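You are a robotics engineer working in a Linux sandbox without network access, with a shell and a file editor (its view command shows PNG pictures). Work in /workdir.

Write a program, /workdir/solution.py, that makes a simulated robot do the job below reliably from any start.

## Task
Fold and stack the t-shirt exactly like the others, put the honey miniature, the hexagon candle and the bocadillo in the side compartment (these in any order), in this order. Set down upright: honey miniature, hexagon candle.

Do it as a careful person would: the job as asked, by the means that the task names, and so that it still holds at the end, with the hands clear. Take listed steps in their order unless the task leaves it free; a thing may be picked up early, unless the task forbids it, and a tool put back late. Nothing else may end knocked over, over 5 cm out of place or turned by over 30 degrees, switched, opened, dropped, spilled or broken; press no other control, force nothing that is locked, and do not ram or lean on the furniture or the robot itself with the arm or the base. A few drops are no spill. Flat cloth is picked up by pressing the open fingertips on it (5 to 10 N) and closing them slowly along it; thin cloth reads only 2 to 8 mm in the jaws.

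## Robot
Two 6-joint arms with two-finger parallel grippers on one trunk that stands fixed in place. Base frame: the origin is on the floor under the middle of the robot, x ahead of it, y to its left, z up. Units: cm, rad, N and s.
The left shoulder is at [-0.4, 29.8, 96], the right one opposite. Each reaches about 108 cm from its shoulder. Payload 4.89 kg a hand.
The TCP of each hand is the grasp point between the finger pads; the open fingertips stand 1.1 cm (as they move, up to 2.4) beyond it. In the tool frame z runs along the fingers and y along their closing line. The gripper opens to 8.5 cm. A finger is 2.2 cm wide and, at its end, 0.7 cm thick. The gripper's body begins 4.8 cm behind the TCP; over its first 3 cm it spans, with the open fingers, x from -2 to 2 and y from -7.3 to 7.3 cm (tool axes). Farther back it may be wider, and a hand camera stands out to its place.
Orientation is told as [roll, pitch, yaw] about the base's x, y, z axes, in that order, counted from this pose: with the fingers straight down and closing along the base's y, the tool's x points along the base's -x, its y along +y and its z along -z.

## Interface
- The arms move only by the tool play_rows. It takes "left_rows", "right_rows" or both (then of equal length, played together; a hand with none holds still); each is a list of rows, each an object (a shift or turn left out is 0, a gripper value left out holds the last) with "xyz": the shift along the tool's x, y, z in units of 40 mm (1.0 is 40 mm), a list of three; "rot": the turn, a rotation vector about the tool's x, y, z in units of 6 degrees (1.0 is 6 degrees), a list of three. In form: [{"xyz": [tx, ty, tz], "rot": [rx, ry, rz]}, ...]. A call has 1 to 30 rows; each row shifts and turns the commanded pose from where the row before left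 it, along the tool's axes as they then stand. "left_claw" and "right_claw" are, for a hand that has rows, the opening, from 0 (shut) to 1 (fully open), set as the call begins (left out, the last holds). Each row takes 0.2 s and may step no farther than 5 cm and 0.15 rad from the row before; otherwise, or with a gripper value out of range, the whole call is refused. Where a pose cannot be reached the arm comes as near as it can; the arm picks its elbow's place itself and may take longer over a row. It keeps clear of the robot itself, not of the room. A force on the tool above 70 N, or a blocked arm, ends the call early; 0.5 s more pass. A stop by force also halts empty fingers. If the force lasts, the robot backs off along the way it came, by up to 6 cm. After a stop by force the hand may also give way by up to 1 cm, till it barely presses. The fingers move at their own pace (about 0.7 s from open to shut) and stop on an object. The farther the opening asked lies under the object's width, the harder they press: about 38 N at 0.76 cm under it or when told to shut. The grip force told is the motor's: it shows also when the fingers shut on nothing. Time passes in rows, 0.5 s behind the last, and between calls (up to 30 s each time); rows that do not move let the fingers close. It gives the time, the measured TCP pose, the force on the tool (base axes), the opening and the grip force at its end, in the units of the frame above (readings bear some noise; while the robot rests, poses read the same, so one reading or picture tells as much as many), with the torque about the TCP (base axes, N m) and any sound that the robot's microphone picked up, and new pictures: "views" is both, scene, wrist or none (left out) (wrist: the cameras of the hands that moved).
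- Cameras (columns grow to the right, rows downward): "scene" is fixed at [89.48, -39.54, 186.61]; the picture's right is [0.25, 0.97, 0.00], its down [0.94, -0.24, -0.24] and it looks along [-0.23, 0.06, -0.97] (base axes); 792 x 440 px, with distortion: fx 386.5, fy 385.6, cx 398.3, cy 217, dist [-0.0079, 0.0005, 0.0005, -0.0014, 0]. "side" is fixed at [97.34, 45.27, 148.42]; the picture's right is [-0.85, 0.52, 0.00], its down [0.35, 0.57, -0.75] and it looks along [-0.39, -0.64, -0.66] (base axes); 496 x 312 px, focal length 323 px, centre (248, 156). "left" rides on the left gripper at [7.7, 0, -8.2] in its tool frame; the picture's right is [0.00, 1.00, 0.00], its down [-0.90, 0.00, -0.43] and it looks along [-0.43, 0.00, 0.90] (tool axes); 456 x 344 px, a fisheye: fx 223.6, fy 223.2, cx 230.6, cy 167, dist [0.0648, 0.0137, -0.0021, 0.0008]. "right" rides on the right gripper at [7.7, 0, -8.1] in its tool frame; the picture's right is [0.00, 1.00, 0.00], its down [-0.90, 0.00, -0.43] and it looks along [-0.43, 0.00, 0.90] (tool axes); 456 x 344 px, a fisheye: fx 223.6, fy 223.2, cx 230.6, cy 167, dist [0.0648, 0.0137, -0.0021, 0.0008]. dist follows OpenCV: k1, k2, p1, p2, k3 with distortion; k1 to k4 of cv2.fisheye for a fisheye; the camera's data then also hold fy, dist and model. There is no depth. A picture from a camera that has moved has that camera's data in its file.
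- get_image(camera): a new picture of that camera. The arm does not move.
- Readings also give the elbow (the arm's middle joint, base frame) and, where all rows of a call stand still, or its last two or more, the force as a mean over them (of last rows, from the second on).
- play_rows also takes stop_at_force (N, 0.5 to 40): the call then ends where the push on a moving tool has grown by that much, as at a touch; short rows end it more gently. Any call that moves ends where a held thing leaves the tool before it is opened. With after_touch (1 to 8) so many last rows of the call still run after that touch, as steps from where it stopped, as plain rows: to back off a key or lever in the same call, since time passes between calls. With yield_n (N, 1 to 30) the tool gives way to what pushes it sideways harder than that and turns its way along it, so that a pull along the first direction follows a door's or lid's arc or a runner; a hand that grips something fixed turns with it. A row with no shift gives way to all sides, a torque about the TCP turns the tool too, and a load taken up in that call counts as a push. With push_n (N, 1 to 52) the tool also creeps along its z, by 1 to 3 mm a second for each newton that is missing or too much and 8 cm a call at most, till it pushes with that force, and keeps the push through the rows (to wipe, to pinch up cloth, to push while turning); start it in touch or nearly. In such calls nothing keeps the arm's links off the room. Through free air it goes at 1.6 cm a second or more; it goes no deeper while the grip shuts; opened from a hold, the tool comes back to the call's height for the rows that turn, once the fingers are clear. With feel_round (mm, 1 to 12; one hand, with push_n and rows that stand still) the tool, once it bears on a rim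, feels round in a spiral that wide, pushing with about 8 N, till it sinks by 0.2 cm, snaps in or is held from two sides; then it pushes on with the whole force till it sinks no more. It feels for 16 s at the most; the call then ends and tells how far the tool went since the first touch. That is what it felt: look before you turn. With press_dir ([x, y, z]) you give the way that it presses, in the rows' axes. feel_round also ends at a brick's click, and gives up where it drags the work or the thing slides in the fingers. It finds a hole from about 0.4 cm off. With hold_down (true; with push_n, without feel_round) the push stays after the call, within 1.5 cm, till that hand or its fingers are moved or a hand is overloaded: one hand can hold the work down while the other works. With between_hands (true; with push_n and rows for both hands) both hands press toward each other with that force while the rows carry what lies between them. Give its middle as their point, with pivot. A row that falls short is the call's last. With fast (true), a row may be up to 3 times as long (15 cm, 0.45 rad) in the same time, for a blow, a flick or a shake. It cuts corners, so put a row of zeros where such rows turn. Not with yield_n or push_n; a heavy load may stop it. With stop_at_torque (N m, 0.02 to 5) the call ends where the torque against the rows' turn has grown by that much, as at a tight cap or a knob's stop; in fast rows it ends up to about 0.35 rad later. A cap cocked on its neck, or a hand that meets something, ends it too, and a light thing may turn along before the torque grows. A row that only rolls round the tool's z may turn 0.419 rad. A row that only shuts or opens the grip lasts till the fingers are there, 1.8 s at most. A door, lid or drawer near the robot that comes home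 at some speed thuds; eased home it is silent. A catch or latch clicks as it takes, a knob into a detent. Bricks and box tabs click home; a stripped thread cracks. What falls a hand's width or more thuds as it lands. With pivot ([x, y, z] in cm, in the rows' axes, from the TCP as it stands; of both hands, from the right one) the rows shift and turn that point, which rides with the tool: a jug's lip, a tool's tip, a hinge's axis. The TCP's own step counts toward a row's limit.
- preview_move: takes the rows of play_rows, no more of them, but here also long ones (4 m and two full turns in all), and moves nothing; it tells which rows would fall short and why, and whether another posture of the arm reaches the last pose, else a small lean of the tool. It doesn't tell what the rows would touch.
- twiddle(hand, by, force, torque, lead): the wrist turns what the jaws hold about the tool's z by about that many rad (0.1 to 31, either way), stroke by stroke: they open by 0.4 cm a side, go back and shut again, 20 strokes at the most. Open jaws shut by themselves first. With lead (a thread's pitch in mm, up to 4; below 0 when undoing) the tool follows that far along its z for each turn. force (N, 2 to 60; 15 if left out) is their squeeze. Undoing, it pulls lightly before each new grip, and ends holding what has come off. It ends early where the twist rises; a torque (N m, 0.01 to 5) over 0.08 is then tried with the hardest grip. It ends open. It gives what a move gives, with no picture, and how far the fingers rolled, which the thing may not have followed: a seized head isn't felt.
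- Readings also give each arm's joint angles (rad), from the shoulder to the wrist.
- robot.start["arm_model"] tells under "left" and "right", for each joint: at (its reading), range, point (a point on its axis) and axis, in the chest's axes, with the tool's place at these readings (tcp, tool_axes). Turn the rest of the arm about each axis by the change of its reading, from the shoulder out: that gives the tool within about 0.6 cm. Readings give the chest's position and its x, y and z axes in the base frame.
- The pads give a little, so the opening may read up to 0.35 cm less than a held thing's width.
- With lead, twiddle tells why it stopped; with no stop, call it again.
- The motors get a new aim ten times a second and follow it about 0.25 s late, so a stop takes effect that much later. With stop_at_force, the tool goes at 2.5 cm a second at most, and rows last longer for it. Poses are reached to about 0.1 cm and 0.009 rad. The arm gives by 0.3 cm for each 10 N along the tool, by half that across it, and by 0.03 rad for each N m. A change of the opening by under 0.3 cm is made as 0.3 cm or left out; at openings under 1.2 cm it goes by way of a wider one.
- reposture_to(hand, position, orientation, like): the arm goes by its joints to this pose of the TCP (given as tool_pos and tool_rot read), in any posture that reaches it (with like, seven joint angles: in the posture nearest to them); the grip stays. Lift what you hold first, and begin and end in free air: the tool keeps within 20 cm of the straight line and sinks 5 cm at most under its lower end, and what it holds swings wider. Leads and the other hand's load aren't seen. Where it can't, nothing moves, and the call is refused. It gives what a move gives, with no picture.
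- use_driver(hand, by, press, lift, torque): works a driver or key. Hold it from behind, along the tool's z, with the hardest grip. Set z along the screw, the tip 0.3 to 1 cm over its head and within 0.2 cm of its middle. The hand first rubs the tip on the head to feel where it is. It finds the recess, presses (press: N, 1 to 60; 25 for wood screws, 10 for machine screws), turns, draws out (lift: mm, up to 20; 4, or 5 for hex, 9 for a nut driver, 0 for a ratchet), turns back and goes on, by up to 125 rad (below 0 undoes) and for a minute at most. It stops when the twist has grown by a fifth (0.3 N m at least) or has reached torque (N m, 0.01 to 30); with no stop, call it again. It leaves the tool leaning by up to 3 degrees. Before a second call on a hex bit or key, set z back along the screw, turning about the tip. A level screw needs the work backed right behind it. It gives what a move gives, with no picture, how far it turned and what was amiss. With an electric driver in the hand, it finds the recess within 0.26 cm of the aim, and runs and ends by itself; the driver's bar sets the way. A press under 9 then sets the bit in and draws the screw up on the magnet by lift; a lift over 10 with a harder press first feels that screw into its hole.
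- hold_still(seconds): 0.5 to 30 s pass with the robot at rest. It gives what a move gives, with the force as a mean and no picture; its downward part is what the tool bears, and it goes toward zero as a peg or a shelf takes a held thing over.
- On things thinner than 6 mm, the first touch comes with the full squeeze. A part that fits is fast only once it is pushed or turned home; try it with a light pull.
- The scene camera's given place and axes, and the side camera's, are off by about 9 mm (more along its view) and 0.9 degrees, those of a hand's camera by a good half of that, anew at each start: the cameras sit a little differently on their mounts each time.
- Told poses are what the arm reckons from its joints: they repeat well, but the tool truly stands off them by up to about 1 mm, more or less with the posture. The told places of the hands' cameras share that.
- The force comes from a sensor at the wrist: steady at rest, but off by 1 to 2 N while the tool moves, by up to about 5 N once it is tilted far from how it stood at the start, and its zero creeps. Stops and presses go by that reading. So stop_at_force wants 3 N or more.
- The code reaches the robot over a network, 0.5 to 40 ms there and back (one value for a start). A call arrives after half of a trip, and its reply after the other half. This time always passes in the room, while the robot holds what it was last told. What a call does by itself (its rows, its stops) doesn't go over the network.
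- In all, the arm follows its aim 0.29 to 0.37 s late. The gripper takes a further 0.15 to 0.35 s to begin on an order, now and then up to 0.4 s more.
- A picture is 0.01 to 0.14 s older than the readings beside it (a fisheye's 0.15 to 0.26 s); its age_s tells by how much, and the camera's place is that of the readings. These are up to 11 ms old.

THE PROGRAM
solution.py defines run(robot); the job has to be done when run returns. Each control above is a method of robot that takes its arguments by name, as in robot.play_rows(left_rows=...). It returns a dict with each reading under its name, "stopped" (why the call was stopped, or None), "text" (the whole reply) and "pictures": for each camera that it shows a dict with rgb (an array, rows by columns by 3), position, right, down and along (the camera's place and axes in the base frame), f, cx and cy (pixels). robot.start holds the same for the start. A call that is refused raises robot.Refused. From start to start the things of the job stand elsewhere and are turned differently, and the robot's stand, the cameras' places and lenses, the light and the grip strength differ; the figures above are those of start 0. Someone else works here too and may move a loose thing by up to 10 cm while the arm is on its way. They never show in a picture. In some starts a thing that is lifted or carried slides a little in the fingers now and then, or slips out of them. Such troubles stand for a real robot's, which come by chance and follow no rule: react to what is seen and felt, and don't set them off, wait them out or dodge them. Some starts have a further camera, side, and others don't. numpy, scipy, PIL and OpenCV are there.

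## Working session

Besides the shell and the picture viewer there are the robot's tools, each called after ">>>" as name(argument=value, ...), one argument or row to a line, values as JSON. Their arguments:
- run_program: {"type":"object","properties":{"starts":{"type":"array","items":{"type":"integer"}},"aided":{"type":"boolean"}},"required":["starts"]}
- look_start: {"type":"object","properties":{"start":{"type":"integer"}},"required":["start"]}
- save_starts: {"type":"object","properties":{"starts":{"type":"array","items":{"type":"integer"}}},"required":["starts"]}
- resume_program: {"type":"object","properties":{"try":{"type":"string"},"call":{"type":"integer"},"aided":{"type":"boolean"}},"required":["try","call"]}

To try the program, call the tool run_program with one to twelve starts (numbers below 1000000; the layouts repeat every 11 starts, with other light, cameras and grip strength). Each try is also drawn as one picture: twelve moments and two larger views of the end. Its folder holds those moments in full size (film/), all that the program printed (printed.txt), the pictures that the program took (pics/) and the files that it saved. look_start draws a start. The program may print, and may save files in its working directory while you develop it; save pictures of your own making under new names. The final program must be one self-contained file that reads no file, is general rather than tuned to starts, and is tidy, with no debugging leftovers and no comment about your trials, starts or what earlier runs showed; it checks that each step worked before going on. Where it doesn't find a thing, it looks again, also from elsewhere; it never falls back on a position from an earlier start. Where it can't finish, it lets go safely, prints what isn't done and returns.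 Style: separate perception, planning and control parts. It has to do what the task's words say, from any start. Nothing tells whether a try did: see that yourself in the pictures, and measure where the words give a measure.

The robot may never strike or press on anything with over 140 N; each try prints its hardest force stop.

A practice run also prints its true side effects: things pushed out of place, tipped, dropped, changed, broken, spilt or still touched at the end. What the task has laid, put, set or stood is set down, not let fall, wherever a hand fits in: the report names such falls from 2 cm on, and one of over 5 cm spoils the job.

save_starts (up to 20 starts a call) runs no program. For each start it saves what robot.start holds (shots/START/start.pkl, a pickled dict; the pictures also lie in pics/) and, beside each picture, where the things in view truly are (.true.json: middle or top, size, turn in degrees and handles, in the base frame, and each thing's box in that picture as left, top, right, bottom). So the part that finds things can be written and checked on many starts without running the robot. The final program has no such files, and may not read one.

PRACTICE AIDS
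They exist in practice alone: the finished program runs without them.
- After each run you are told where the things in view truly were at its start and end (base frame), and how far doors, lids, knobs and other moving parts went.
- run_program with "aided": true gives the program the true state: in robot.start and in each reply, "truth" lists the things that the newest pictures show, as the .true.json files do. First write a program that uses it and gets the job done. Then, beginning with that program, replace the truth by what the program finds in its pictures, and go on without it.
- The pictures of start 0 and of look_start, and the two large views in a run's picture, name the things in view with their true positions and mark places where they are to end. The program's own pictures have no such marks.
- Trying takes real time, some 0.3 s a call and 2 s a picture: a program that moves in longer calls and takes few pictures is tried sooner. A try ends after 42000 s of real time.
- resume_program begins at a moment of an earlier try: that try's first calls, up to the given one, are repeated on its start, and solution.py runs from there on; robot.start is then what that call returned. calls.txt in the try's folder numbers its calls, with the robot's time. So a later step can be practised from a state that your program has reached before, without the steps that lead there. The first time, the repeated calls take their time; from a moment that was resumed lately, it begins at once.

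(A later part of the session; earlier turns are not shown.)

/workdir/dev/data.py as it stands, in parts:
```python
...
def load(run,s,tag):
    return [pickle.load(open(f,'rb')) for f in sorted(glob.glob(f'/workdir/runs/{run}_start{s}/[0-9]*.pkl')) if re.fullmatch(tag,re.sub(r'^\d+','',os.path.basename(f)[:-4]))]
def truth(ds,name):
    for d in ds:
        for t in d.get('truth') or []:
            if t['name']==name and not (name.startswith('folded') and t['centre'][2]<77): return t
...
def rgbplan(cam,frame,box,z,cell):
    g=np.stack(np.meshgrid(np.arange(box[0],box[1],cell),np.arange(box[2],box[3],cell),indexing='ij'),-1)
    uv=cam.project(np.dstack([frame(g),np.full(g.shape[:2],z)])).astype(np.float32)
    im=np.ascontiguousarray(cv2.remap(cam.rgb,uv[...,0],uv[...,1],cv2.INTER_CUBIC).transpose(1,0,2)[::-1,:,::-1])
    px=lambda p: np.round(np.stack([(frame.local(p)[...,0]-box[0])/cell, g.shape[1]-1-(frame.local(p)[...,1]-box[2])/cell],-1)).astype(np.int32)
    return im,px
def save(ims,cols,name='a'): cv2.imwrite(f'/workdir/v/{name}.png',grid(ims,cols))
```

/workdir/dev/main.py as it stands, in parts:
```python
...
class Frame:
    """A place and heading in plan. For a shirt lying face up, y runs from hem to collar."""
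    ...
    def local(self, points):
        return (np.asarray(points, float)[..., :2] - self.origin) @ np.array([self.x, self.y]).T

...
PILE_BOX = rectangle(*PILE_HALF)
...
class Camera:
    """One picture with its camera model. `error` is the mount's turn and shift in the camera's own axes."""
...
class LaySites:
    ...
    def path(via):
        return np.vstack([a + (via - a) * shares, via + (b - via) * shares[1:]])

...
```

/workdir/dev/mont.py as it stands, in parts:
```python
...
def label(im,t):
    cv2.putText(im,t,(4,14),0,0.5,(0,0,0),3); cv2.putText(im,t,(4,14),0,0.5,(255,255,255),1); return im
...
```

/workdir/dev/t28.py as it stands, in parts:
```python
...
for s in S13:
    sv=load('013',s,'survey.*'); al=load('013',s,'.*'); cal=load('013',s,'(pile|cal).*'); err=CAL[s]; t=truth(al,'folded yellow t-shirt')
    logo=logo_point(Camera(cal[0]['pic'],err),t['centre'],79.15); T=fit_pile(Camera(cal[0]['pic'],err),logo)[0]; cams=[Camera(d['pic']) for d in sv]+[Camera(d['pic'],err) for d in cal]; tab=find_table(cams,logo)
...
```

View /workdir/v/a.png

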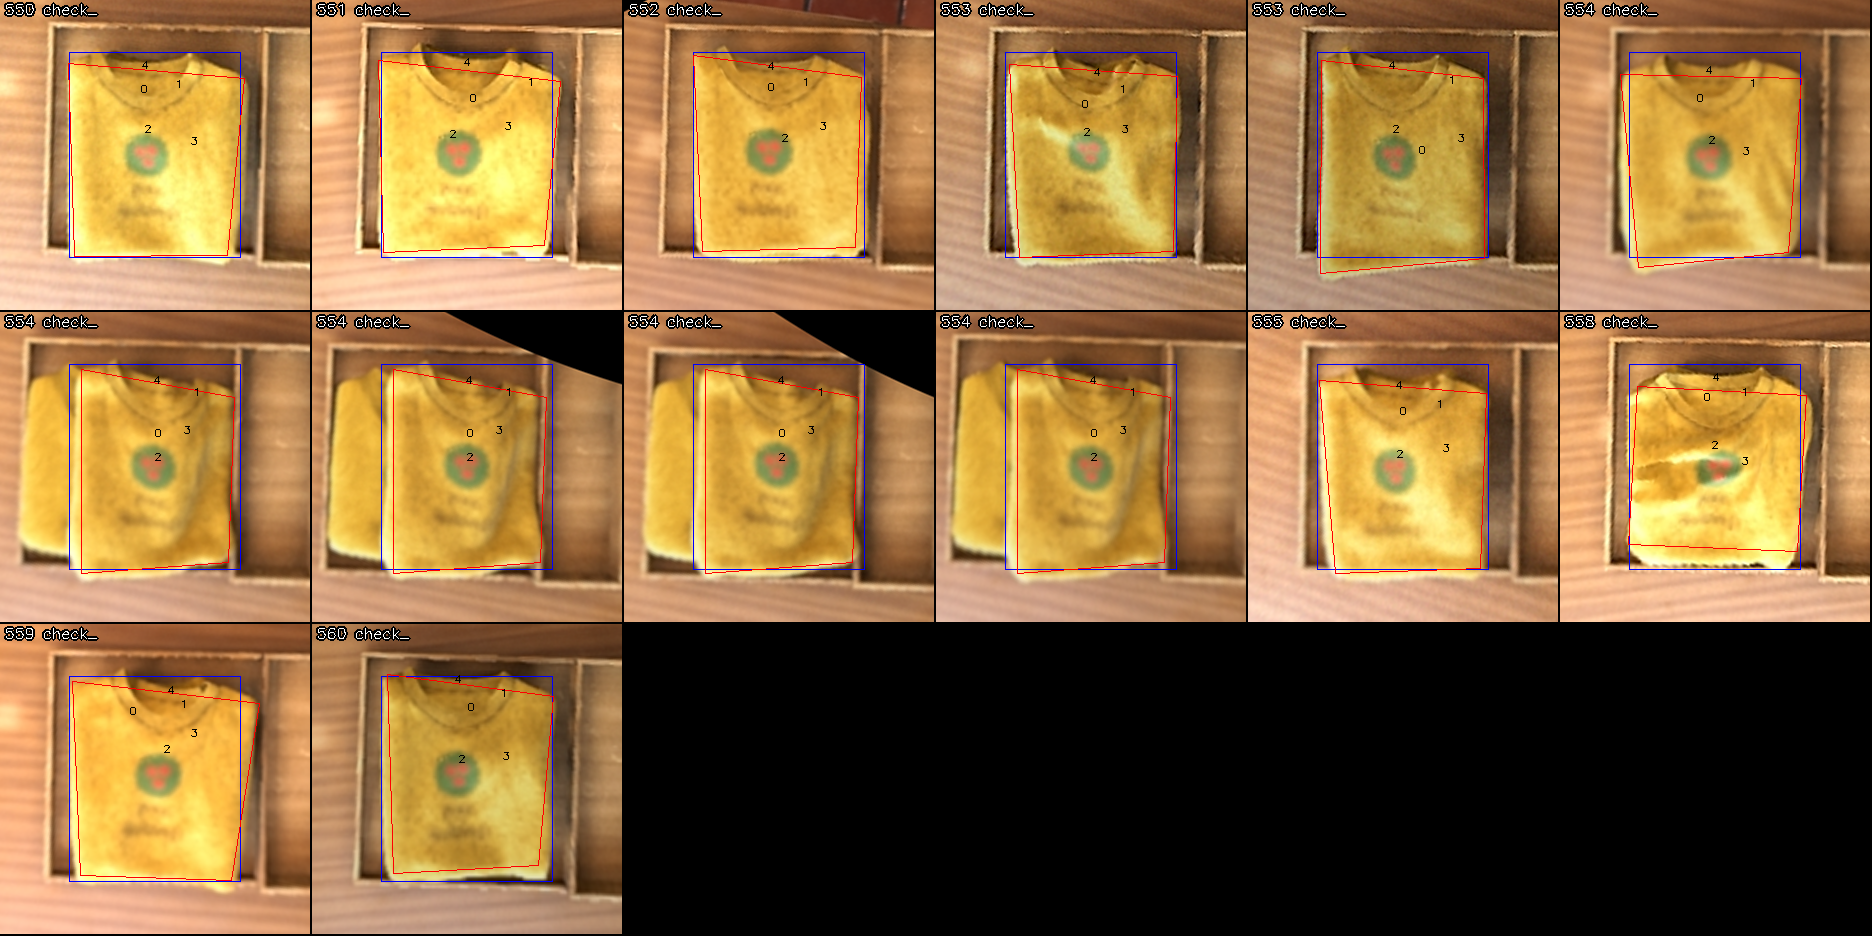

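```bash
cd /workdir/runs; sed -E 's/ r[0-9]+\]/]/' 018_start554/log.txt | awk -F'[][]' '{t=$2+0} t>=190 && t<=330' | grep -v "stretch" | cut -c1-200 | head -70
```

```text
#120 [192s]    judge_fold (1.35 0.897) cpu0.0
#120 [192s] < SETBACK check_fold forced untidy L[ 45.43  28.29 108.26] F[0.  0.2 0.8] w8.52 R[ 52.83 -18.42 114.45] F[ 0.2 -0.2 -0.4] w8.52
#120 [192s]    working_place F(54.2,-12.8,232.0) cpu1.8
#120 [192s] > take_up
#120 [192s]    loose_pinch (right [ 55.68 -27.52  74.18  -2.21   0.     0.  ]) cpu0.0
#123 [203s]   touch touch_down stopped in row 20 (right hand): the force on the tool changed by as much as was asked; the commanded pose now  L[ 45.43  28.29 108.26] F[-0.2  0.3  0.5] w8.52 R[ 55.74 -
#125 [205s]      press L[ 45.43  28.29 108.26] F[-0.9  0.5  1.4] w8.52 R[ 55.75 -27.59  81.49] F[ 0.3 -0.2  0.5] w4.04
#126 [206s]      press L[ 45.43  28.29 108.26] F[-0.6  0.5  1.5] w8.52 R[ 55.75 -27.6   81.32] F[ 0.  -0.2  0.9] w4.04
#127 [207s]      press L[ 45.42  28.29 108.26] F[-0.8  0.4  1.6] w8.52 R[ 55.75 -27.61  81.1 ] F[-0.5 -0.7  3.3] w4.04
#128 [208s]      pinch L[ 45.42  28.3  108.27] F[-0.6  0.5  1.7] w8.52 R[ 55.73 -27.63  81.15] F[-0.8 -0.8  5.5] w0.16
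#130 [216s] < take_up right L[ 42.6   12.17 113.21] F[-0.2  1.1  4.1] w8.52 R[ 65.88 -20.5  151.24] F[-3.1 -2.6 -0.1] w0.16
#130 [216s] > _catch_lowest
#138 [224s]    lowest_point [ 66.81 -27.42 103.9 ] cpu0.0
#138 [224s]    catch_pose [ 68.81 -28.35 105.3   -0.44   1.42  -0.66] cpu0.0
#140 [231s]      catch_lowest L[ 66.44 -27.28 105.32] F[0.7 2.3 3.7] w0.28 R[ 65.91 -20.44 151.26] F[-3.  -2.8  0.4] w0.16
#140 [231s] < _catch_lowest 46.6 L[ 66.44 -27.28 105.32] F[0.7 2.3 3.7] w0.28 R[ 65.91 -20.44 151.26] F[-3.  -2.8  0.4] w0.16
#140 [231s] > _change_hands
#144 [244s] < _change_hands None L[ 65.7   20.83 151.28] F[0.9 2.2 3.1] w0.28 R[ 41.42  10.83 107.14] F[-2.2 -3.1  0.4] w8.52
#144 [244s] > _catch_lowest
#152 [251s]    lowest_point [ 66.26  15.36 106.7 ] cpu0.0
#152 [251s]    catch_pose [ 67.89  16.84 108.1    0.74   1.16   1.06] cpu0.0
#154 [257s]      catch_lowest L[ 65.69  20.83 151.28] F[0.8 2.4 1.9] w0.28 R[ 66.19  15.36 107.99] F[-4.1 -1.4  1. ] w0.24
#154 [257s] < _catch_lowest 43.8 L[ 65.69  20.83 151.28] F[0.8 2.4 1.9] w0.28 R[ 66.19  15.36 107.99] F[-4.1 -1.4  1. ] w0.24
#154 [257s] > lay_out
#157 [263s]    span 48.0
#162 [271s] < lay_out F(109.5,-15.5,224.0) L[95.93 -6.38 81.82] F[-0.8  0.2  1.8] w0.28 R[ 96.86 -56.08  89.96] F[-1.3 -1.4 -0.5] w4.04
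#162 [271s] > check_lay
#164 [273s]    fit_hamper (F(54.8,-13.2,231.8) 0.0356) cpu0.0
#164 [273s]    fit_hamper (F(54.8,-13.2,231.8) 0.0356) cpu0.8
#164 [273s]    fit_collar (F(113.6,-11.6,236.2) 0.284 True) cpu0.1
#164 [273s]    shoulder_pinches {l:(15 [ 79.7  -35.32  75.3   -0.69   0.67  -0.43]) r:(14.5 [104.09 -51.9   74.91   2.55   0.39  -0.14])} cpu0.1
#166 [276s] < check_lay F(113.6,-11.6,236.2) L[94.41 -4.16 91.97] F[-0.7  0.2  2. ] w4.0 R[ 75.35 -40.5  114.54] F[-0.6  0.3  0.2] w8.48
#166 [276s] > take_shoulders
#166 [276s]    shoulder_pinches {l:(15 [ 79.7  -35.32  75.3   -0.69   0.67  -0.43]) r:(14.5 [104.09 -51.9   74.91   2.55   0.39  -0.14])} cpu0.1
#168 [281s]      press L[ 78.12 -34.5   77.08] F[0.6 0.4 2.6] w3.4 R[103.15 -51.66  77.28] F[-0.5 -1.1  1.8] w3.4
#169 [282s]      press L[ 78.12 -34.49  77.04] F[-0.1  2.4  6.7] w3.36 R[103.14 -51.64  77.26] F[-0.4 -1.4  2.9] w3.44
#170 [284s]      pinch L[ 78.18 -34.46  77.01] F[0.1 2.1 6.2] w0.24 R[103.14 -51.64  77.26] F[-0.6 -1.3  3.3] w3.44
#171 [285s]      pinch L[ 78.18 -34.46  77.02] F[0.4 1.9 5.8] w0.24 R[103.21 -51.58  77.43] F[-0.2 -0.7  5.8] w0.36
#172 [288s] < take_shoulders ({l:[15.   37.89] r:[-14.5   38.11]} {l:-0.1 r:4.44e-16}) L[ 83.4  -25.9  118.37] F[0.9 1.4 2.6] w0.24 R[107.71 -43.16 118.25] F[-1.6 -3.8 -0.2] w0.32
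#172 [288s] > lay_double
#175 [294s]    span 31.5
#181 [304s] < lay_double None L[ 44.27 -17.12  94.11] F[0.5 2.  0.9] w2.52 R[ 71.07 -37.33  94.33] F[-2.4  0.3 -0.2] w2.52
#181 [304s] > fold_sides
#183 [307s]    fit_hamper (F(54.5,-13.0,232.0) 0.0568) cpu0.0
#185 [310s]      press L[60.29 -7.02 81.74] F[-0.7 -1.9  7. ] w5.56 R[ 51.78 -18.29  81.83] F[-0.8  1.8  5. ] w5.52
#186 [311s]      press L[60.33 -7.05 81.69] F[-1.2 -1.5  8.8] w5.6 R[ 51.79 -18.26  81.79] F[-1.3  0.   9.4] w5.56
#187 [317s]      pinch L[60.15 -6.86 82.15] F[-8.1  5.4 20.2] w0.72 R[ 51.63 -18.16  81.77] F[-3.9  2.2  8.5] w5.6
#188 [319s]      pinch L[60.19 -6.98 81.42] F[-1.2 -0.6  1.2] w0.6 R[ 51.59 -18.16  81.98] F[-11.9   2.6  24.6] w0.64
#191 [324s]    span 13.9
```

```bash
cd /workdir/dev; cat lay.py; python lay.py 018 556 557 563 553 554
```

```text
"""lay.py run starts : plan views of lay-outs"""
import sys; from main import *; from data import *
run=sys.argv[1]; ims=[]
for s in sys.argv[2:]:
    last=None
    for d in load(run,s,'check_lay_right'):
        if last is not None and d['state']['clock']-last<6: continue
        last=d['state']['clock']; cam=Camera(d['pic'],d['error']); t=truth([d],'yellow t-shirt'); k=np.array(t['own_corners']+[t['neck']])
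        F=Frame(k[4,:2],np.radians(225)); im,px=rgbplan(cam,F,(-36,36,-48,18),TABLE_Z+.3,.21)
        for i,p in enumerate(k): cv2.putText(im,str(i),tuple(px(p)+[-3,4]),0,.45,(255,0,0),1)
        ims.append(label(im,f'{s} {last:.0f}s'))
save(ims,int(os.environ.get('COLS',5)))
```

View /workdir/v/a.png

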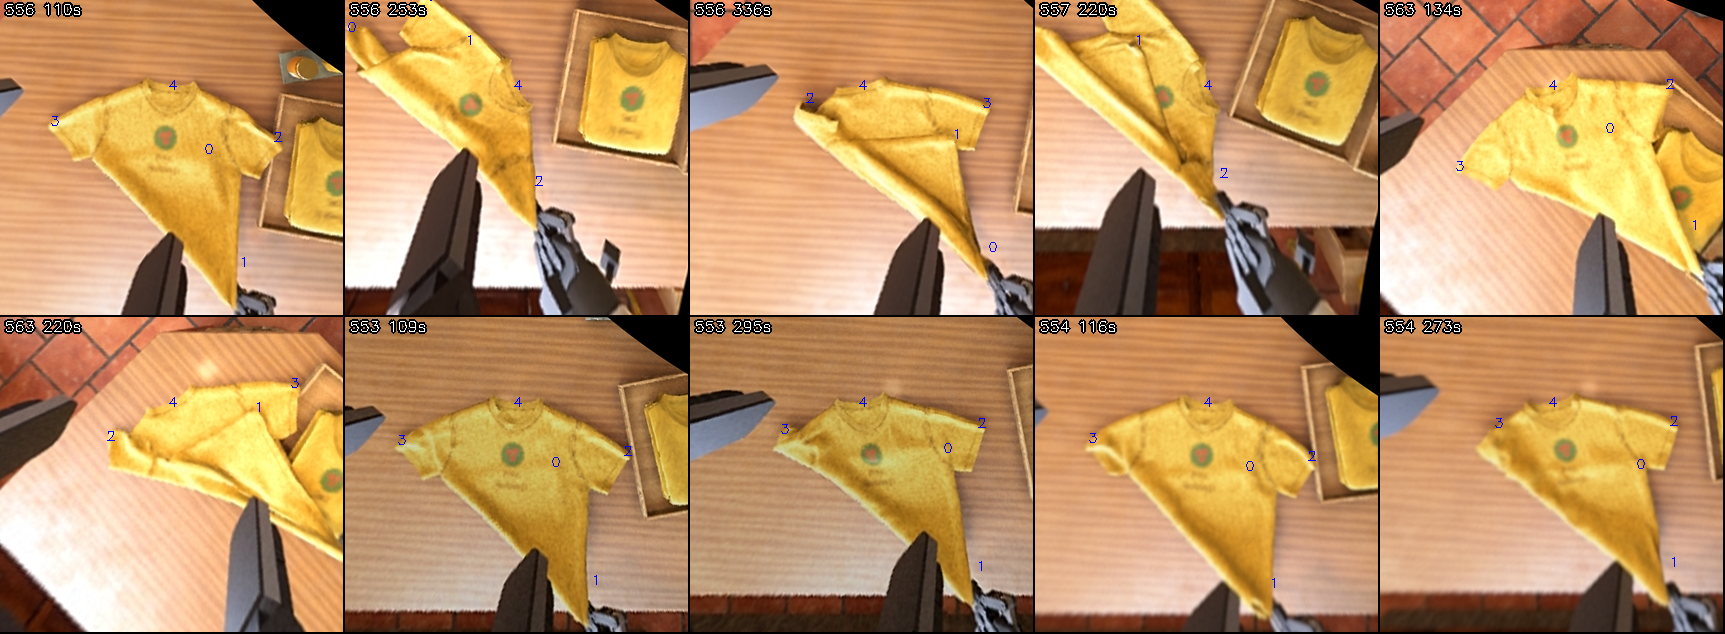

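```bash
cd /workdir/dev; cat > t45.py <<'EOF'
from main import *; from data import *
ims=[]
for f in sorted(glob.glob('/workdir/runs/018_start554/[0-9]*.pkl')):
    d=pickle.load(open(f,'rb')); 
    if not d.get('truth') or 'pile' not in d: continue
    P=Frame(*d['pile'])
    ts=[t for t in d['truth'] if t['name'].startswith('folded') or 'hamper' in t['name'] or 'side comp' in t['name']]
    if ts and 150<d['state']['clock']<400: print(os.path.basename(f),round(d['state']['clock']),[(t['name'][:6],np.round(P.local(np.array(t.get('centre',t.get('top')))),1).tolist(),round(np.array(t.get('centre',t.get('top')))[2],1)) for t in ts])
for d in load('018',554,'(fold_sides_right|stretch_fold_sides_s.*|stretch_lay_double_s.*)'):
    P=Frame(*d['pile']); im,px=rgbplan(Camera(d['pic'],d['error']),P,(-35,25,-25,25),79.5,.14); cv2.polylines(im,[px(P(PILE_BOX))],True,(255,0,0),1); ims.append(label(im,'%.0f'%d['state']['clock']))
save(ims,5)
EOF
python t45.py
```

```text
039stretch_fold_sides_scene.pkl 170 [('side c', [17.2, -0.2], np.float64(75.1)), ('folded', [-2.4, -0.5], np.float64(78.2)), ('gift h', [4.5, 0.0], np.float64(76.3)), ('folded', [-2.7, 0.1], np.float64(76.1))]
040stretch_fold_sides_side.pkl 170 [('side c', [17.2, -0.2], np.float64(75.1)), ('folded', [-2.4, -0.5], np.float64(78.2)), ('gift h', [4.5, 0.0], np.float64(76.3)), ('folded', [-2.7, 0.1], np.float64(76.1))]
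041check_fold_right.pkl 192 [('side c', [17.2, -0.2], np.float64(75.1)), ('folded', [-2.4, -0.5], np.float64(78.2)), ('folded', [-2.7, 0.1], np.float64(76.1)), ('gift h', [4.5, 0.0], np.float64(76.3))]
042catch_lowest_left.pkl 218 [('side c', [17.2, -0.2], np.float64(75.1)), ('folded', [-2.3, -0.6], np.float64(78.2)), ('gift h', [4.5, 0.0], np.float64(76.3)), ('folded', [-2.6, -0.0], np.float64(76.1))]
043catch_lowest_left.pkl 220 [('side c', [17.2, -0.2], np.float64(75.1)), ('folded', [-2.3, -0.6], np.float64(78.2)), ('gift h', [4.5, 0.0], np.float64(76.3)), ('folded', [-2.6, -0.0], np.float64(76.1))]
044catch_lowest_left.pkl 222 [('side c', [17.2, -0.2], np.float64(75.1)), ('folded', [-2.3, -0.6], np.float64(78.2)), ('gift h', [4.5, 0.0], np.float64(76.3)), ('folded', [-2.6, -0.0], np.float64(76.1))]
045catch_lowest_left.pkl 224 [('side c', [17.2, -0.2], np.float64(75.1)), ('folded', [-2.3, -0.6], np.float64(78.2)), ('folded', [-2.6, -0.0], np.float64(76.1)), ('gift h', [4.5, 0.0], np.float64(76.3))]
046catch_lowest_right.pkl 245 [('side c', [17.2, -0.2], np.float64(75.1)), ('gift h', [4.5, 0.0], np.float64(76.3)), ('folded', [-2.3, -0.6], np.float64(78.2)), ('folded', [-2.6, -0.0], np.float64(76.1))]
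047catch_lowest_right.pkl 247 [('side c', [17.2, -0.2], np.float64(75.1)), ('gift h', [4.5, 0.0], np.float64(76.3)), ('folded', [-2.3, -0.6], np.float64(78.2)), ('folded', [-2.6, -0.0], np.float64(76.1))]
048catch_lowest_right.pkl 249 [('side c', [17.2, -0.2], np.float64(75.1)), ('folded', [-2.3, -0.6], np.float64(78.2)), ('gift h', [4.5, 0.0], np.float64(76.3)), ('folded', [-2.6, -0.0], np.float64(76.1))]
049catch_lowest_right.pkl 251 [('side c', [17.2, -0.2], np.float64(75.1)), ('folded', [-2.3, -0.6], np.float64(78.2)), ('folded', [-2.6, -0.0], np.float64(76.1)), ('gift h', [4.5, 0.0], np.float64(76.3))]
050stretch_lay_out_scene.pkl 263 [('side c', [17.2, -0.2], np.float64(75.1)), ('folded', [-2.3, -0.6], np.float64(78.2)), ('folded', [-2.6, -0.0], np.float64(76.1)), ('gift h', [4.5, 0.0], np.float64(76.3))]
051stretch_lay_out_side.pkl 263 [('side c', [17.2, -0.2], np.float64(75.1)), ('folded', [-2.3, -0.6], np.float64(78.2)), ('folded', [-2.6, -0.0], np.float64(76.1)), ('gift h', [4.5, 0.0], np.float64(76.3))]
052check_lay_right.pkl 273 [('side c', [17.2, -0.2], np.float64(75.1)), ('folded', [-2.3, -0.6], np.float64(78.2)), ('folded', [-2.6, -0.0], np.float64(76.1)), ('gift h', [4.5, 0.0], np.float64(76.3))]
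053stretch_lay_double_scene.pkl 294 [('side c', [17.2, -0.2], np.float64(75.1))]
054stretch_lay_double_side.pkl 294 [('side c', [17.2, -0.2], np.float64(75.1))]
055fold_sides_right.pkl 307 [('side c', [17.2, -0.2], np.float64(75.1)), ('folded', [-2.3, -0.6], np.float64(78.2)), ('folded', [-2.6, -0.0], np.float64(76.1)), ('gift h', [4.5, 0.0], np.float64(76.3))]
056stretch_fold_sides_scene.pkl 324 [('side c', [13.8, -0.4], np.float64(75.1)), ('folded', [-6.6, -0.2], np.float64(78.2)), ('gift h', [1.0, 0.1], np.float64(76.3)), ('folded', [-6.4, 0.2], np.float64(76.1))]
057stretch_fold_sides_side.pkl 324 [('side c', [13.8, -0.4], np.float64(75.1)), ('folded', [-6.6, -0.2], np.float64(78.2)), ('gift h', [1.0, 0.1], np.float64(76.3)), ('folded', [-6.4, 0.2], np.float64(76.1))]
058check_fold_right.pkl 348 [('side c', [13.8, -0.4], np.float64(75.1)), ('folded', [-6.6, -0.2], np.float64(78.2)), ('gift h', [1.0, 0.1], np.float64(76.3)), ('folded', [-6.4, 0.2], np.float64(76.1))]
059check_fold_right.pkl 350 [('side c', [13.8, -0.4], np.float64(75.1)), ('folded', [-6.6, -0.2], np.float64(78.2)), ('folded', [-6.4, 0.2], np.float64(76.1)), ('gift h', [1.0, 0.1], np.float64(76.3))]
060check_fold_right.pkl 352 [('side c', [13.8, -0.4], np.float64(75.1)), ('folded', [-6.6, -0.2], np.float64(78.2)), ('gift h', [1.0, 0.1], np.float64(76.3)), ('folded', [-6.4, 0.2], np.float64(76.1))]
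061check_fold_right.pkl 353 [('side c', [13.8, -0.4], np.float64(75.1)), ('folded', [-6.6, -0.2], np.float64(78.2)), ('folded', [-6.4, 0.2], np.float64(76.1)), ('gift h', [1.0, 0.1], np.float64(76.3))]
062pack_right.pkl 372 [('side c', [13.8, -0.4], np.float64(75.1)), ('folded', [-6.6, -0.2], np.float64(78.2)), ('gift h', [1.0, 0.1], np.float64(76.3)), ('folded', [-6.4, 0.2], np.float64(76.1))]
063find_gifts_right.pkl 375 [('side c', [13.8, -0.4], np.float64(75.1)), ('folded', [-6.6, -0.2], np.float64(78.2)), ('folded', [-6.4, 0.2], np.float64(76.1)), ('gift h', [1.0, 0.1], np.float64(76.3))]
064find_gifts_right.pkl 377 [('side c', [13.8, -0.4], np.float64(75.1)), ('folded', [-6.6, -0.2], np.float64(78.2)), ('folded', [-6.4, 0.2], np.float64(76.1)), ('gift h', [1.0, 0.1], np.float64(76.3))]
065find_gifts_right.pkl 379 [('side c', [13.8, -0.4], np.float64(75.1)), ('folded', [-6.6, -0.2], np.float64(78.2)), ('folded', [-6.4, 0.2], np.float64(76.1))]
066inspect_right.pkl 381 [('side c', [13.8, -0.4], np.float64(75.1)), ('folded', [-6.6, -0.2], np.float64(78.2)), ('gift h', [1.0, 0.1], np.float64(76.3)), ('folded', [-6.4, 0.2], np.float64(76.1))]
067inspect_right.pkl 398 [('side c', [13.8, -0.5], np.float64(75.1)), ('gift h', [1.0, -0.1], np.float64(76.3)), ('folded', [-6.6, -0.2], np.float64(78.2)), ('folded', [-6.4, 0.2], np.float64(76.1))]
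```

View /workdir/v/a.png

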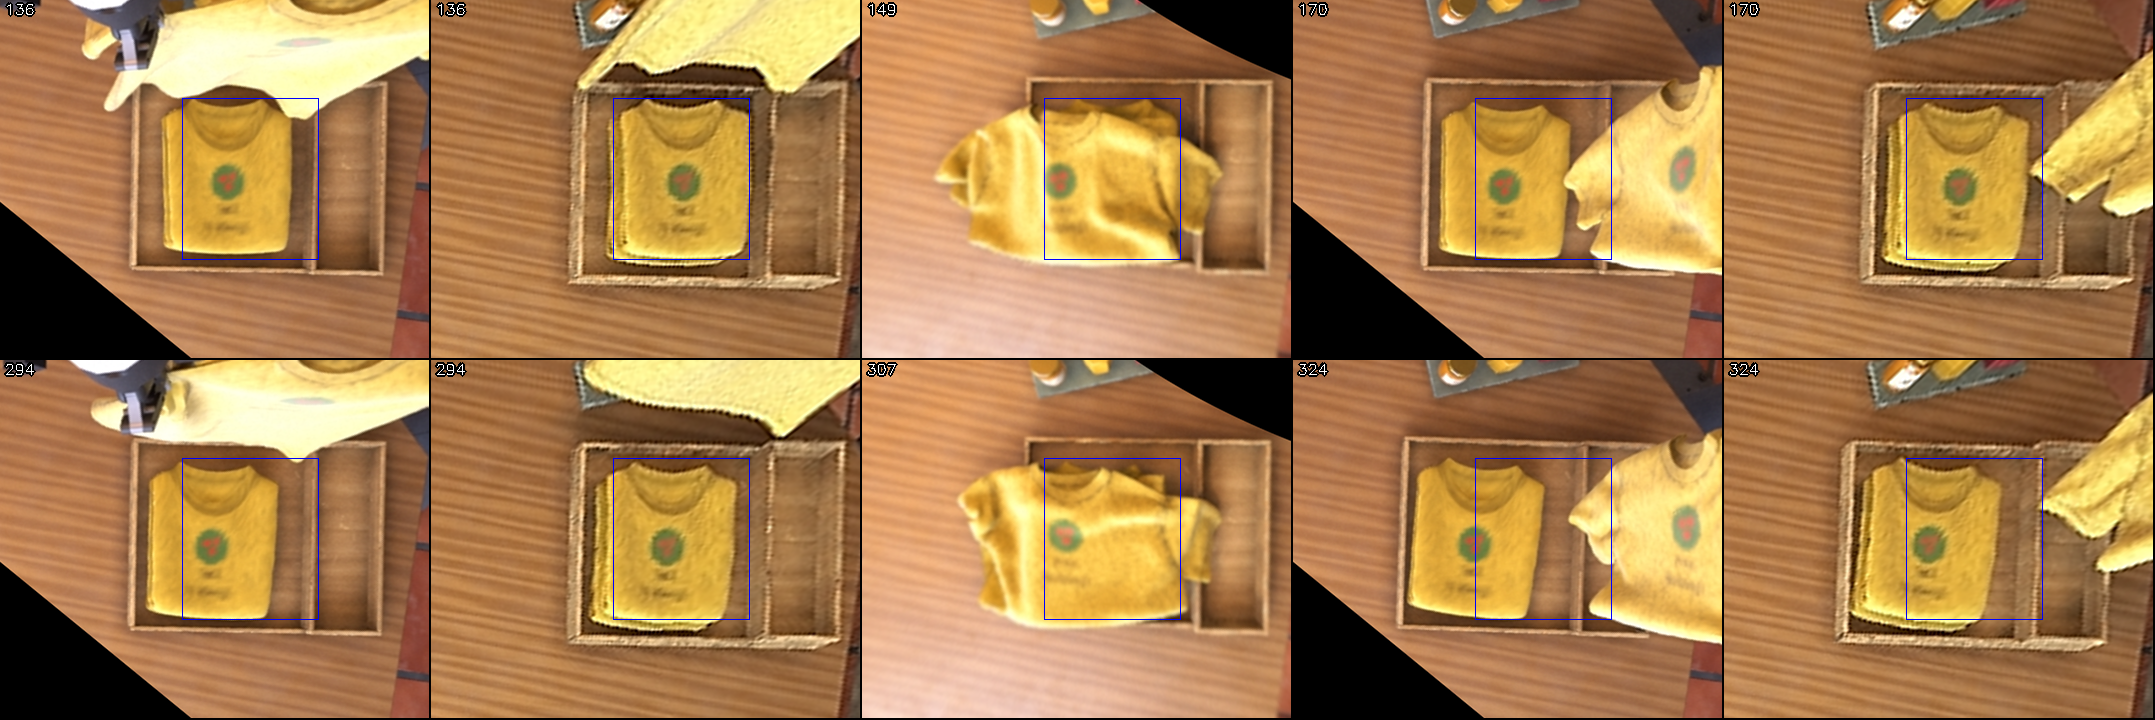

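```bash
cd /workdir/runs; sed -E 's/ r[0-9]+\]/]/' 018_start554/log.txt | awk -F'[][]' '{t=$2+0} t>=140 && t<=175' | cut -c1-200; cd ../dev; cat moved.py; python moved.py 018 017
```

```text
#97 [146s]   !! let_go left hand out of reach, approached as far as the arm can: row 1 (row 1: the arm would meet the other arm; short by 0.4 cm and 0.0 rad)
#97 [146s] < lay_double None L[ 44.33 -17.15  84.91] F[1.3 1.2 0.3] w2.52 R[ 71.44 -37.73  85.17] F[-2.1  0.8  0.6] w2.52
#97 [146s] > fold_sides
#99 [149s]    fit_hamper (F(54.3,-12.9,231.5) 0.0478) cpu0.0
#99 [149s]    fit_hamper (F(54.3,-12.9,231.5) 0.0478) cpu0.8
#101 [153s]      press L[61.34 -6.86 81.95] F[-3.2  0.1  8.8] w5.56 R[ 52.74 -18.3   81.86] F[-0.7 -0.4  6.4] w5.56
#102 [154s]      press L[61.34 -6.87 81.93] F[-3.4  0.8  9.5] w5.56 R[ 52.73 -18.29  81.81] F[-1.5 -0.5 11. ] w5.6
#103 [160s]      pinch L[61.39 -6.81 82.31] F[-3.9  0.  16.5] w0.68 R[ 52.75 -18.29  81.81] F[-0.6 -0.3 10.6] w5.6
#104 [165s]      pinch L[61.45 -6.61 82.29] F[-2.9  6.  15.3] w0.64 R[ 52.67 -18.2   82.2 ] F[-4.3  5.2 16.2] w0.68
#106 [170s]      stretch L[ 56.02  -3.51 115.75] F[-2.1 -2.1  1.3] w0.44 R[ 47.08 -15.63 115.75] F[-0.1  1.  -0.6] w0.68
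#106 [170s]    span 13.1
"""things that moved while no hand was near"""
import sys; from data import *
for run in sys.argv[1:]:
  for dd in sorted(glob.glob(f'/workdir/runs/{run}_start*')):
    s=dd.split('start')[-1]; last={}; out=''
    for f in sorted(glob.glob(dd+'/[0-9]*.pkl')):
        d=pickle.load(open(f,'rb')); comp=truth([d],'side compartment')
        for t in d.get('truth') or []:
            n=t['name']
            if n in('honey miniature','hexagon candle','bocadillo','gift board','gift hamper'):
                p=np.array(t['centre'])
                if n in last and np.linalg.norm(p-last[n])>.8 and not (n[:4]!='gift' and comp and np.hypot(*(p[:2]-comp['top'][:2]))<10 and t.get('tilt',0)<5) and not (n=='gift hamper' and int(s)%11==2): out+=f" | {os.path.basename(f)[:-4]} {n} {last[n]}->{p} tilt {t.get('tilt')}"
                last[n]=p
    if out: print(s,out)
550  | 029bring_left gift hamper [68.3  0.4 76.3]->[60.4  7.6 76.3] tilt 0 | 053bring_left gift hamper [60.4  7.6 76.3]->[68.4  0.1 76.3] tilt 0
551  | 029bring_left gift hamper [61.1 -9.7 76.3]->[59.9  2.1 76.3] tilt 0 | 052inspect_right honey miniature [ 57.5 -40.2  78.1]->[45.8  8.2 77.9] tilt 0 | 053bring_left gift hamper [59.9  2.1 76.3]->[61.1 -9.6 76.3] tilt 0
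554  | 056stretch_fold_sides_scene gift hamper [ 54.8 -12.9  76.3]->[ 57.5 -15.   76.3] tilt 0 | 067inspect_right bocadillo [ 37.4 -34.5  76.6]->[50.8  0.4 76.8] tilt 90 | 069inspect_right hexagon candle [ 44.6 -37.7  77.8]->[46.9 -7.6 76.9] tilt 90 | 076inspect_right honey miniature [ 51.3 -40.7  78.1]->[ 42.6 -14.6  77.2] tilt 90
557  | 029bring_left gift hamper [ 65.2 -14.4  76.3]->[60.   2.3 76.3] tilt 0 | 054bring_left gift hamper [60.   2.3 76.3]->[ 65.2 -14.2  76.3] tilt 0
559  | 029bring_left gift hamper [62.7 -9.7 76.3]->[57.5  2.3 76.3] tilt 0 | 053bring_left gift hamper [57.5  2.3 76.3]->[62.9 -9.6 76.3] tilt 0
560  | 029bring_left gift hamper [74.3 -6.2 76.3]->[62.3  7.2 76.3] tilt 0 | 053bring_left gift hamper [62.3  7.2 76.3]->[74.5 -6.3 76.3] tilt 0
443  | 058inspect_right bocadillo [ 54.2 -40.4  76.6]->[41.6 -4.3 76.4] tilt 0
```

```bash
cd /workdir/dev; cat > t46.py <<'EOF'
import sys; from main import *; from data import *
for run in sys.argv[1:]:
  for dd in sorted(glob.glob(f'/workdir/runs/{run}_start*')):
    s=dd.split('start')[-1]
    A=load(run,s,'fold_sides_right'); B=load(run,s,'(stretch_fold_sides_scene)')
    if not B: continue
    L=open(dd+'/log.txt').read().split('> fold_sides')[1:]
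    k=0
    for b in B:
        a=[d for d in A if d['state']['clock']<b['state']['clock']][-1]; P=Frame(*a['pile'])
        def at(d,n):
            t=truth([d],n); return np.full(2,np.nan) if t is None else P.local(np.array(t['centre']))
        blk=[l for l in L if 'stretch' in l.split('fold_sides')[0]][k].split('stretch')[0]; k+=1
        out=''
        rows=re.findall(r'\[(\d+)s r\d+\] +(press|pinch) L\[([^\]]*)\] F\[([^\]]*)\] w([\d.]+) R\[([^\]]*)\] F\[([^\]]*)\] w([\d.]+)',blk)
        lastpress=max(i for i,r in enumerate(rows) if r[1]=='press')
        for t,w,lp,lf,lw,rp,rf,rw in rows[lastpress:]:
            f=lambda v:np.array(v.split(),float); loc=lambda v:np.r_[f(v)[:2]@P.x,f(v)[:2]@P.y,f(v)[2]].round(0).astype(int)
            out+=f' |{t} L{loc(lf)}{lw} R{loc(rf)}{rw}'
        print(s,'pile',at(a,'folded yellow t-shirt').round(1),at(b,'folded yellow t-shirt').round(1),out.replace('[ ','[').replace('  ',' '))
EOF
python t46.py 014 015 017 018
```

```text
220 pile [0.1 0.1] [0.1 0.1]  |137 L[3 0 13]5.51 R[2 0 8]6.59 |140 L[2 0 18]0.73 R[4 2 21]0.68
221 pile [0.1 0.2] [0.  0.1]  |138 L[1 0 10]5.64 R[0 0 12]5.64 |140 L[2 -1 19]0.68 R[9 6 31]0.68
222 pile [ 2.1 -1.9] [ 2.1 -1.9]  |171 L[0 0 7]5.52 R[-1 -1 6]5.56 |174 L[-2 1 16]0.44 R[-3 -1 14]0.67
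223 pile [0.2 0. ] [-5.8  0.9]  |142 L[1 -2 12]5.6 R[0 -1 11]5.48 |148 L[1 -3 1]0.64 R[5 1 17]0.72
224 pile [ 0.2 -0.1] [-6.   0.4]  |138 L[4 0 12]5.75 R[3 -2 14]5.8 |140 L[7 -2 18]0.65 R[7 3 23]0.68
225 pile [-0.1 -0. ] [-6.8  0.5]  |144 L[3 1 14]5.59 R[2 0 14]5.64 |150 L[1 -1 3]0.68 R[2 3 16]0.57
226 pile [ 0.1 -0.1] [ 0.2 -0.2]  |142 L[-1 0 11]5.63 R[0 -1 9]5.56 |145 L[-4 1 18]0.63 R[-3 3 20]0.8
227 pile [-0.1 -0. ] [-0.1 -0. ]  |143 L[1 -1 9]5.6 R[1 -2 13]5.63 |147 L[1 -2 18]0.68 R[0 -6 13]0.68
228 pile [0.  0.1] [-1.9  0.1]  |139 L[4 2 12]5.64 R[4 2 16]5.67 |143 L[9 -3 16]0.59 R[13 6 30]0.51
229 pile [0.1 0. ] [-1.4  0. ]  |135 L[0 -1 9]5.6 R[0 1 12]5.6 |141 L[4 -5 14]0.68 R[2 -1 10]0.6
230 pile [-0.  -0.1] [-0.  -0.1]  |144 L[2 -1 10]5.56 R[2 -2 11]5.56 |147 L[1 1 16]0.73 R[0 -1 17]0.66
330 pile [ 0. -0.] [-0.1  0. ]  |143 L[2 1 9]5.57 R[2 0 8]5.61 |146 L[6 1 18]0.64 R[1 -1 8]5.57 |152 L[7 0 17]0.64 R[3 -1 16]0.68
335 pile [ 0.1 -0.1] [0. 0.]  |143 L[2 1 7]5.57 R[1 -1 10]5.64 |146 L[3 1 14]0.76 R[1 -1 11]5.6 |149 L[3 1 13]0.76 R[5 4 24]0.76
336 pile [0.1 0. ] [0.1 0. ]  |163 L[1 1 8]5.55 R[0 1 8]5.55 |169 L[3 -1 15]0.59 R[-1 0 8]5.55 |175 L[2 -1 15]0.59 R[-1 0 14]0.81
338 pile [ 0.1 -0.1] [ 0.1 -0.1]  |149 L[0 2 9]5.57 R[0 0 11]5.63 |151 L[2 1 16]0.56 R[0 0 10]5.63 |154 L[2 1 15]0.56 R[7 3 25]0.67
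340 pile [ 0.1 -0.2] [ 0.2 -0.1]  |156 L[1 -1 13]0.48 R[0 2 7]5.58 |159 L[0 -1 13]0.48 R[-2 -1 15]0.71
440 pile [ 0.1 -0.1] [ 0.1 -0.1]  |136 L[2 0 5]5.56 R[1 0 6]5.59 |139 L[2 1 11]0.47 R[1 -2 6]5.56 |141 L[1 0 11]0.44 R[-2 -2 14]0.73
443 pile [ 0.1 -0. ] [ 0.1 -0. ]  |190 L[0 1 7]5.64 R[0 -1 9]5.64 |195 L[-1 1 15]0.6 R[0 -1 9]5.64 |197 L[-1 1 16]0.6 R[1 1 20]0.72
444 pile [ 0.2 -0.1] [ 0.2 -0.1]  |160 L[1 -1 7]5.57 R[1 0 9]5.57 |162 L[-2 -1 14]0.48 R[1 1 10]5.57 |168 L[-2 -2 14]0.48 R[3 2 18]0.69
445 pile [0.1 0. ] [0.1 0.1]  |276 L[0 0 8]5.61 R[0 0 10]5.56 |279 L[4 -5 15]0.44 R[0 0 9]5.56 |282 L[3 -4 14]0.44 R[3 0 17]0.53
447 pile [ 0.  -0.1] [ 0.  -0.1]  |186 L[0 0 8]5.54 R[0 0 10]5.54 |191 L[5 1 16]0.36 R[-1 -1 9]5.54 |194 L[4 0 15]0.36 R[-4 0 17]0.68
449 pile [0.1 0.1] [0.1 0.1]  |321 L[2 0 9]5.6 R[-1 0 7]5.57 |323 L[2 -1 17]0.72 R[-1 0 7]5.57 |326 L[2 -1 17]0.72 R[-5 2 13]0.68
450 pile [ 0.1 -0.2] [ 0.1 -0.2]  |148 L[1 1 7]5.59 R[1 0 9]5.55 |150 L[2 0 14]0.63 R[1 0 8]5.55 |153 L[2 0 14]0.63 R[-2 1 14]0.78
550 pile [-0.2  0.2] [-0.2  0.2]  |165 L[1 1 9]5.56 R[1 1 8]5.56 |171 L[4 0 17]0.6 R[1 0 8]5.56 |174 L[3 -1 17]0.6 R[-1 -1 15]0.64
551 pile [-0.   0.8] [-0.1  0.9]  |160 L[0 0 6]5.55 R[0 3 9]5.51 |163 L[2 0 13]0.59 R[0 2 8]5.51 |166 L[2 0 12]0.59 R[-3 2 14]0.78
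552 pile [ 1.5 -1.8] [ 1.5 -1.8]  |169 L[1 2 9]5.55 R[0 -1 9]5.61 |173 L[1 1 15]0.45 R[0 -1 9]5.55 |178 L[1 0 14]0.45 R[1 -1 14]0.6
553 pile [0.1 0. ] [0.1 0. ]  |146 L[1 1 7]5.6 R[0 0 8]5.6 |148 L[4 2 14]0.68 R[0 -1 8]5.52 |151 L[3 2 14]0.68 R[-1 0 14]0.68
553 pile [0.1 0. ] [ 0.2 -0.1]  |332 L[1 1 7]5.6 R[0 0 10]5.64 |335 L[0 0 16]0.8 R[0 0 10]5.64 |337 L[0 0 16]0.76 R[-2 0 16]0.84
554 pile [-0.1  0.1] [-2.4 -0.5]  |154 L[3 1 10]5.56 R[1 1 11]5.6 |160 L[3 2 16]0.68 R[0 1 11]5.6 |165 L[6 -3 15]0.64 R[7 -2 16]0.68
554 pile [-2.3 -0.6] [-6.6 -0.2]  |311 L[0 2 9]5.6 R[1 1 9]5.56 |317 L[10 1 20]0.72 R[4 1 8]5.6 |319 L[1 1 1]0.6 R[11 5 25]0.64
555 pile [ 0.1 -0. ] [ 0.1 -0. ]  |149 L[3 -1 9]5.55 R[1 1 9]5.6 |154 L[3 -1 18]0.72 R[1 0 8]5.55 |160 L[3 -1 17]0.68 R[-3 1 17]0.72
558 pile [-0.   0.1] [-0.   0.1]  |156 L[0 1 13]0.72 R[0 1 6]5.6 |159 L[0 0 13]0.72 R[-3 0 13]0.6
559 pile [0.  0.5] [0.  0.5]  |181 L[0 1 14]0.75 R[0 2 5]5.55 |185 L[0 1 14]0.75 R[-3 0 12]0.68
560 pile [ 0.1 -0.3] [ 0.  -0.3]  |169 L[2 -1 7]5.56 R[0 0 7]5.56 |172 L[4 -1 14]0.68 R[-1 0 8]5.56 |175 L[3 -1 14]0.68 R[-3 0 14]0.64
```

```bash
cd /workdir; sed -n 95,108p runs/018_start554/calls.txt | cut -c1-200
```

```text
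95 143.1 s play_rows
96 144.6 s play_rows
97 145.5 s play_rows
98 149.0 s play_rows
99 149.0 s get_image
100 152.2 s play_rows
101 153.1 s play_rows
102 154.0 s play_rows
103 159.7 s play_rows
104 165.4 s play_rows
105 168.5 s play_rows
106 169.5 s play_rows
107 169.6 s get_image
108 169.6 s get_image
```

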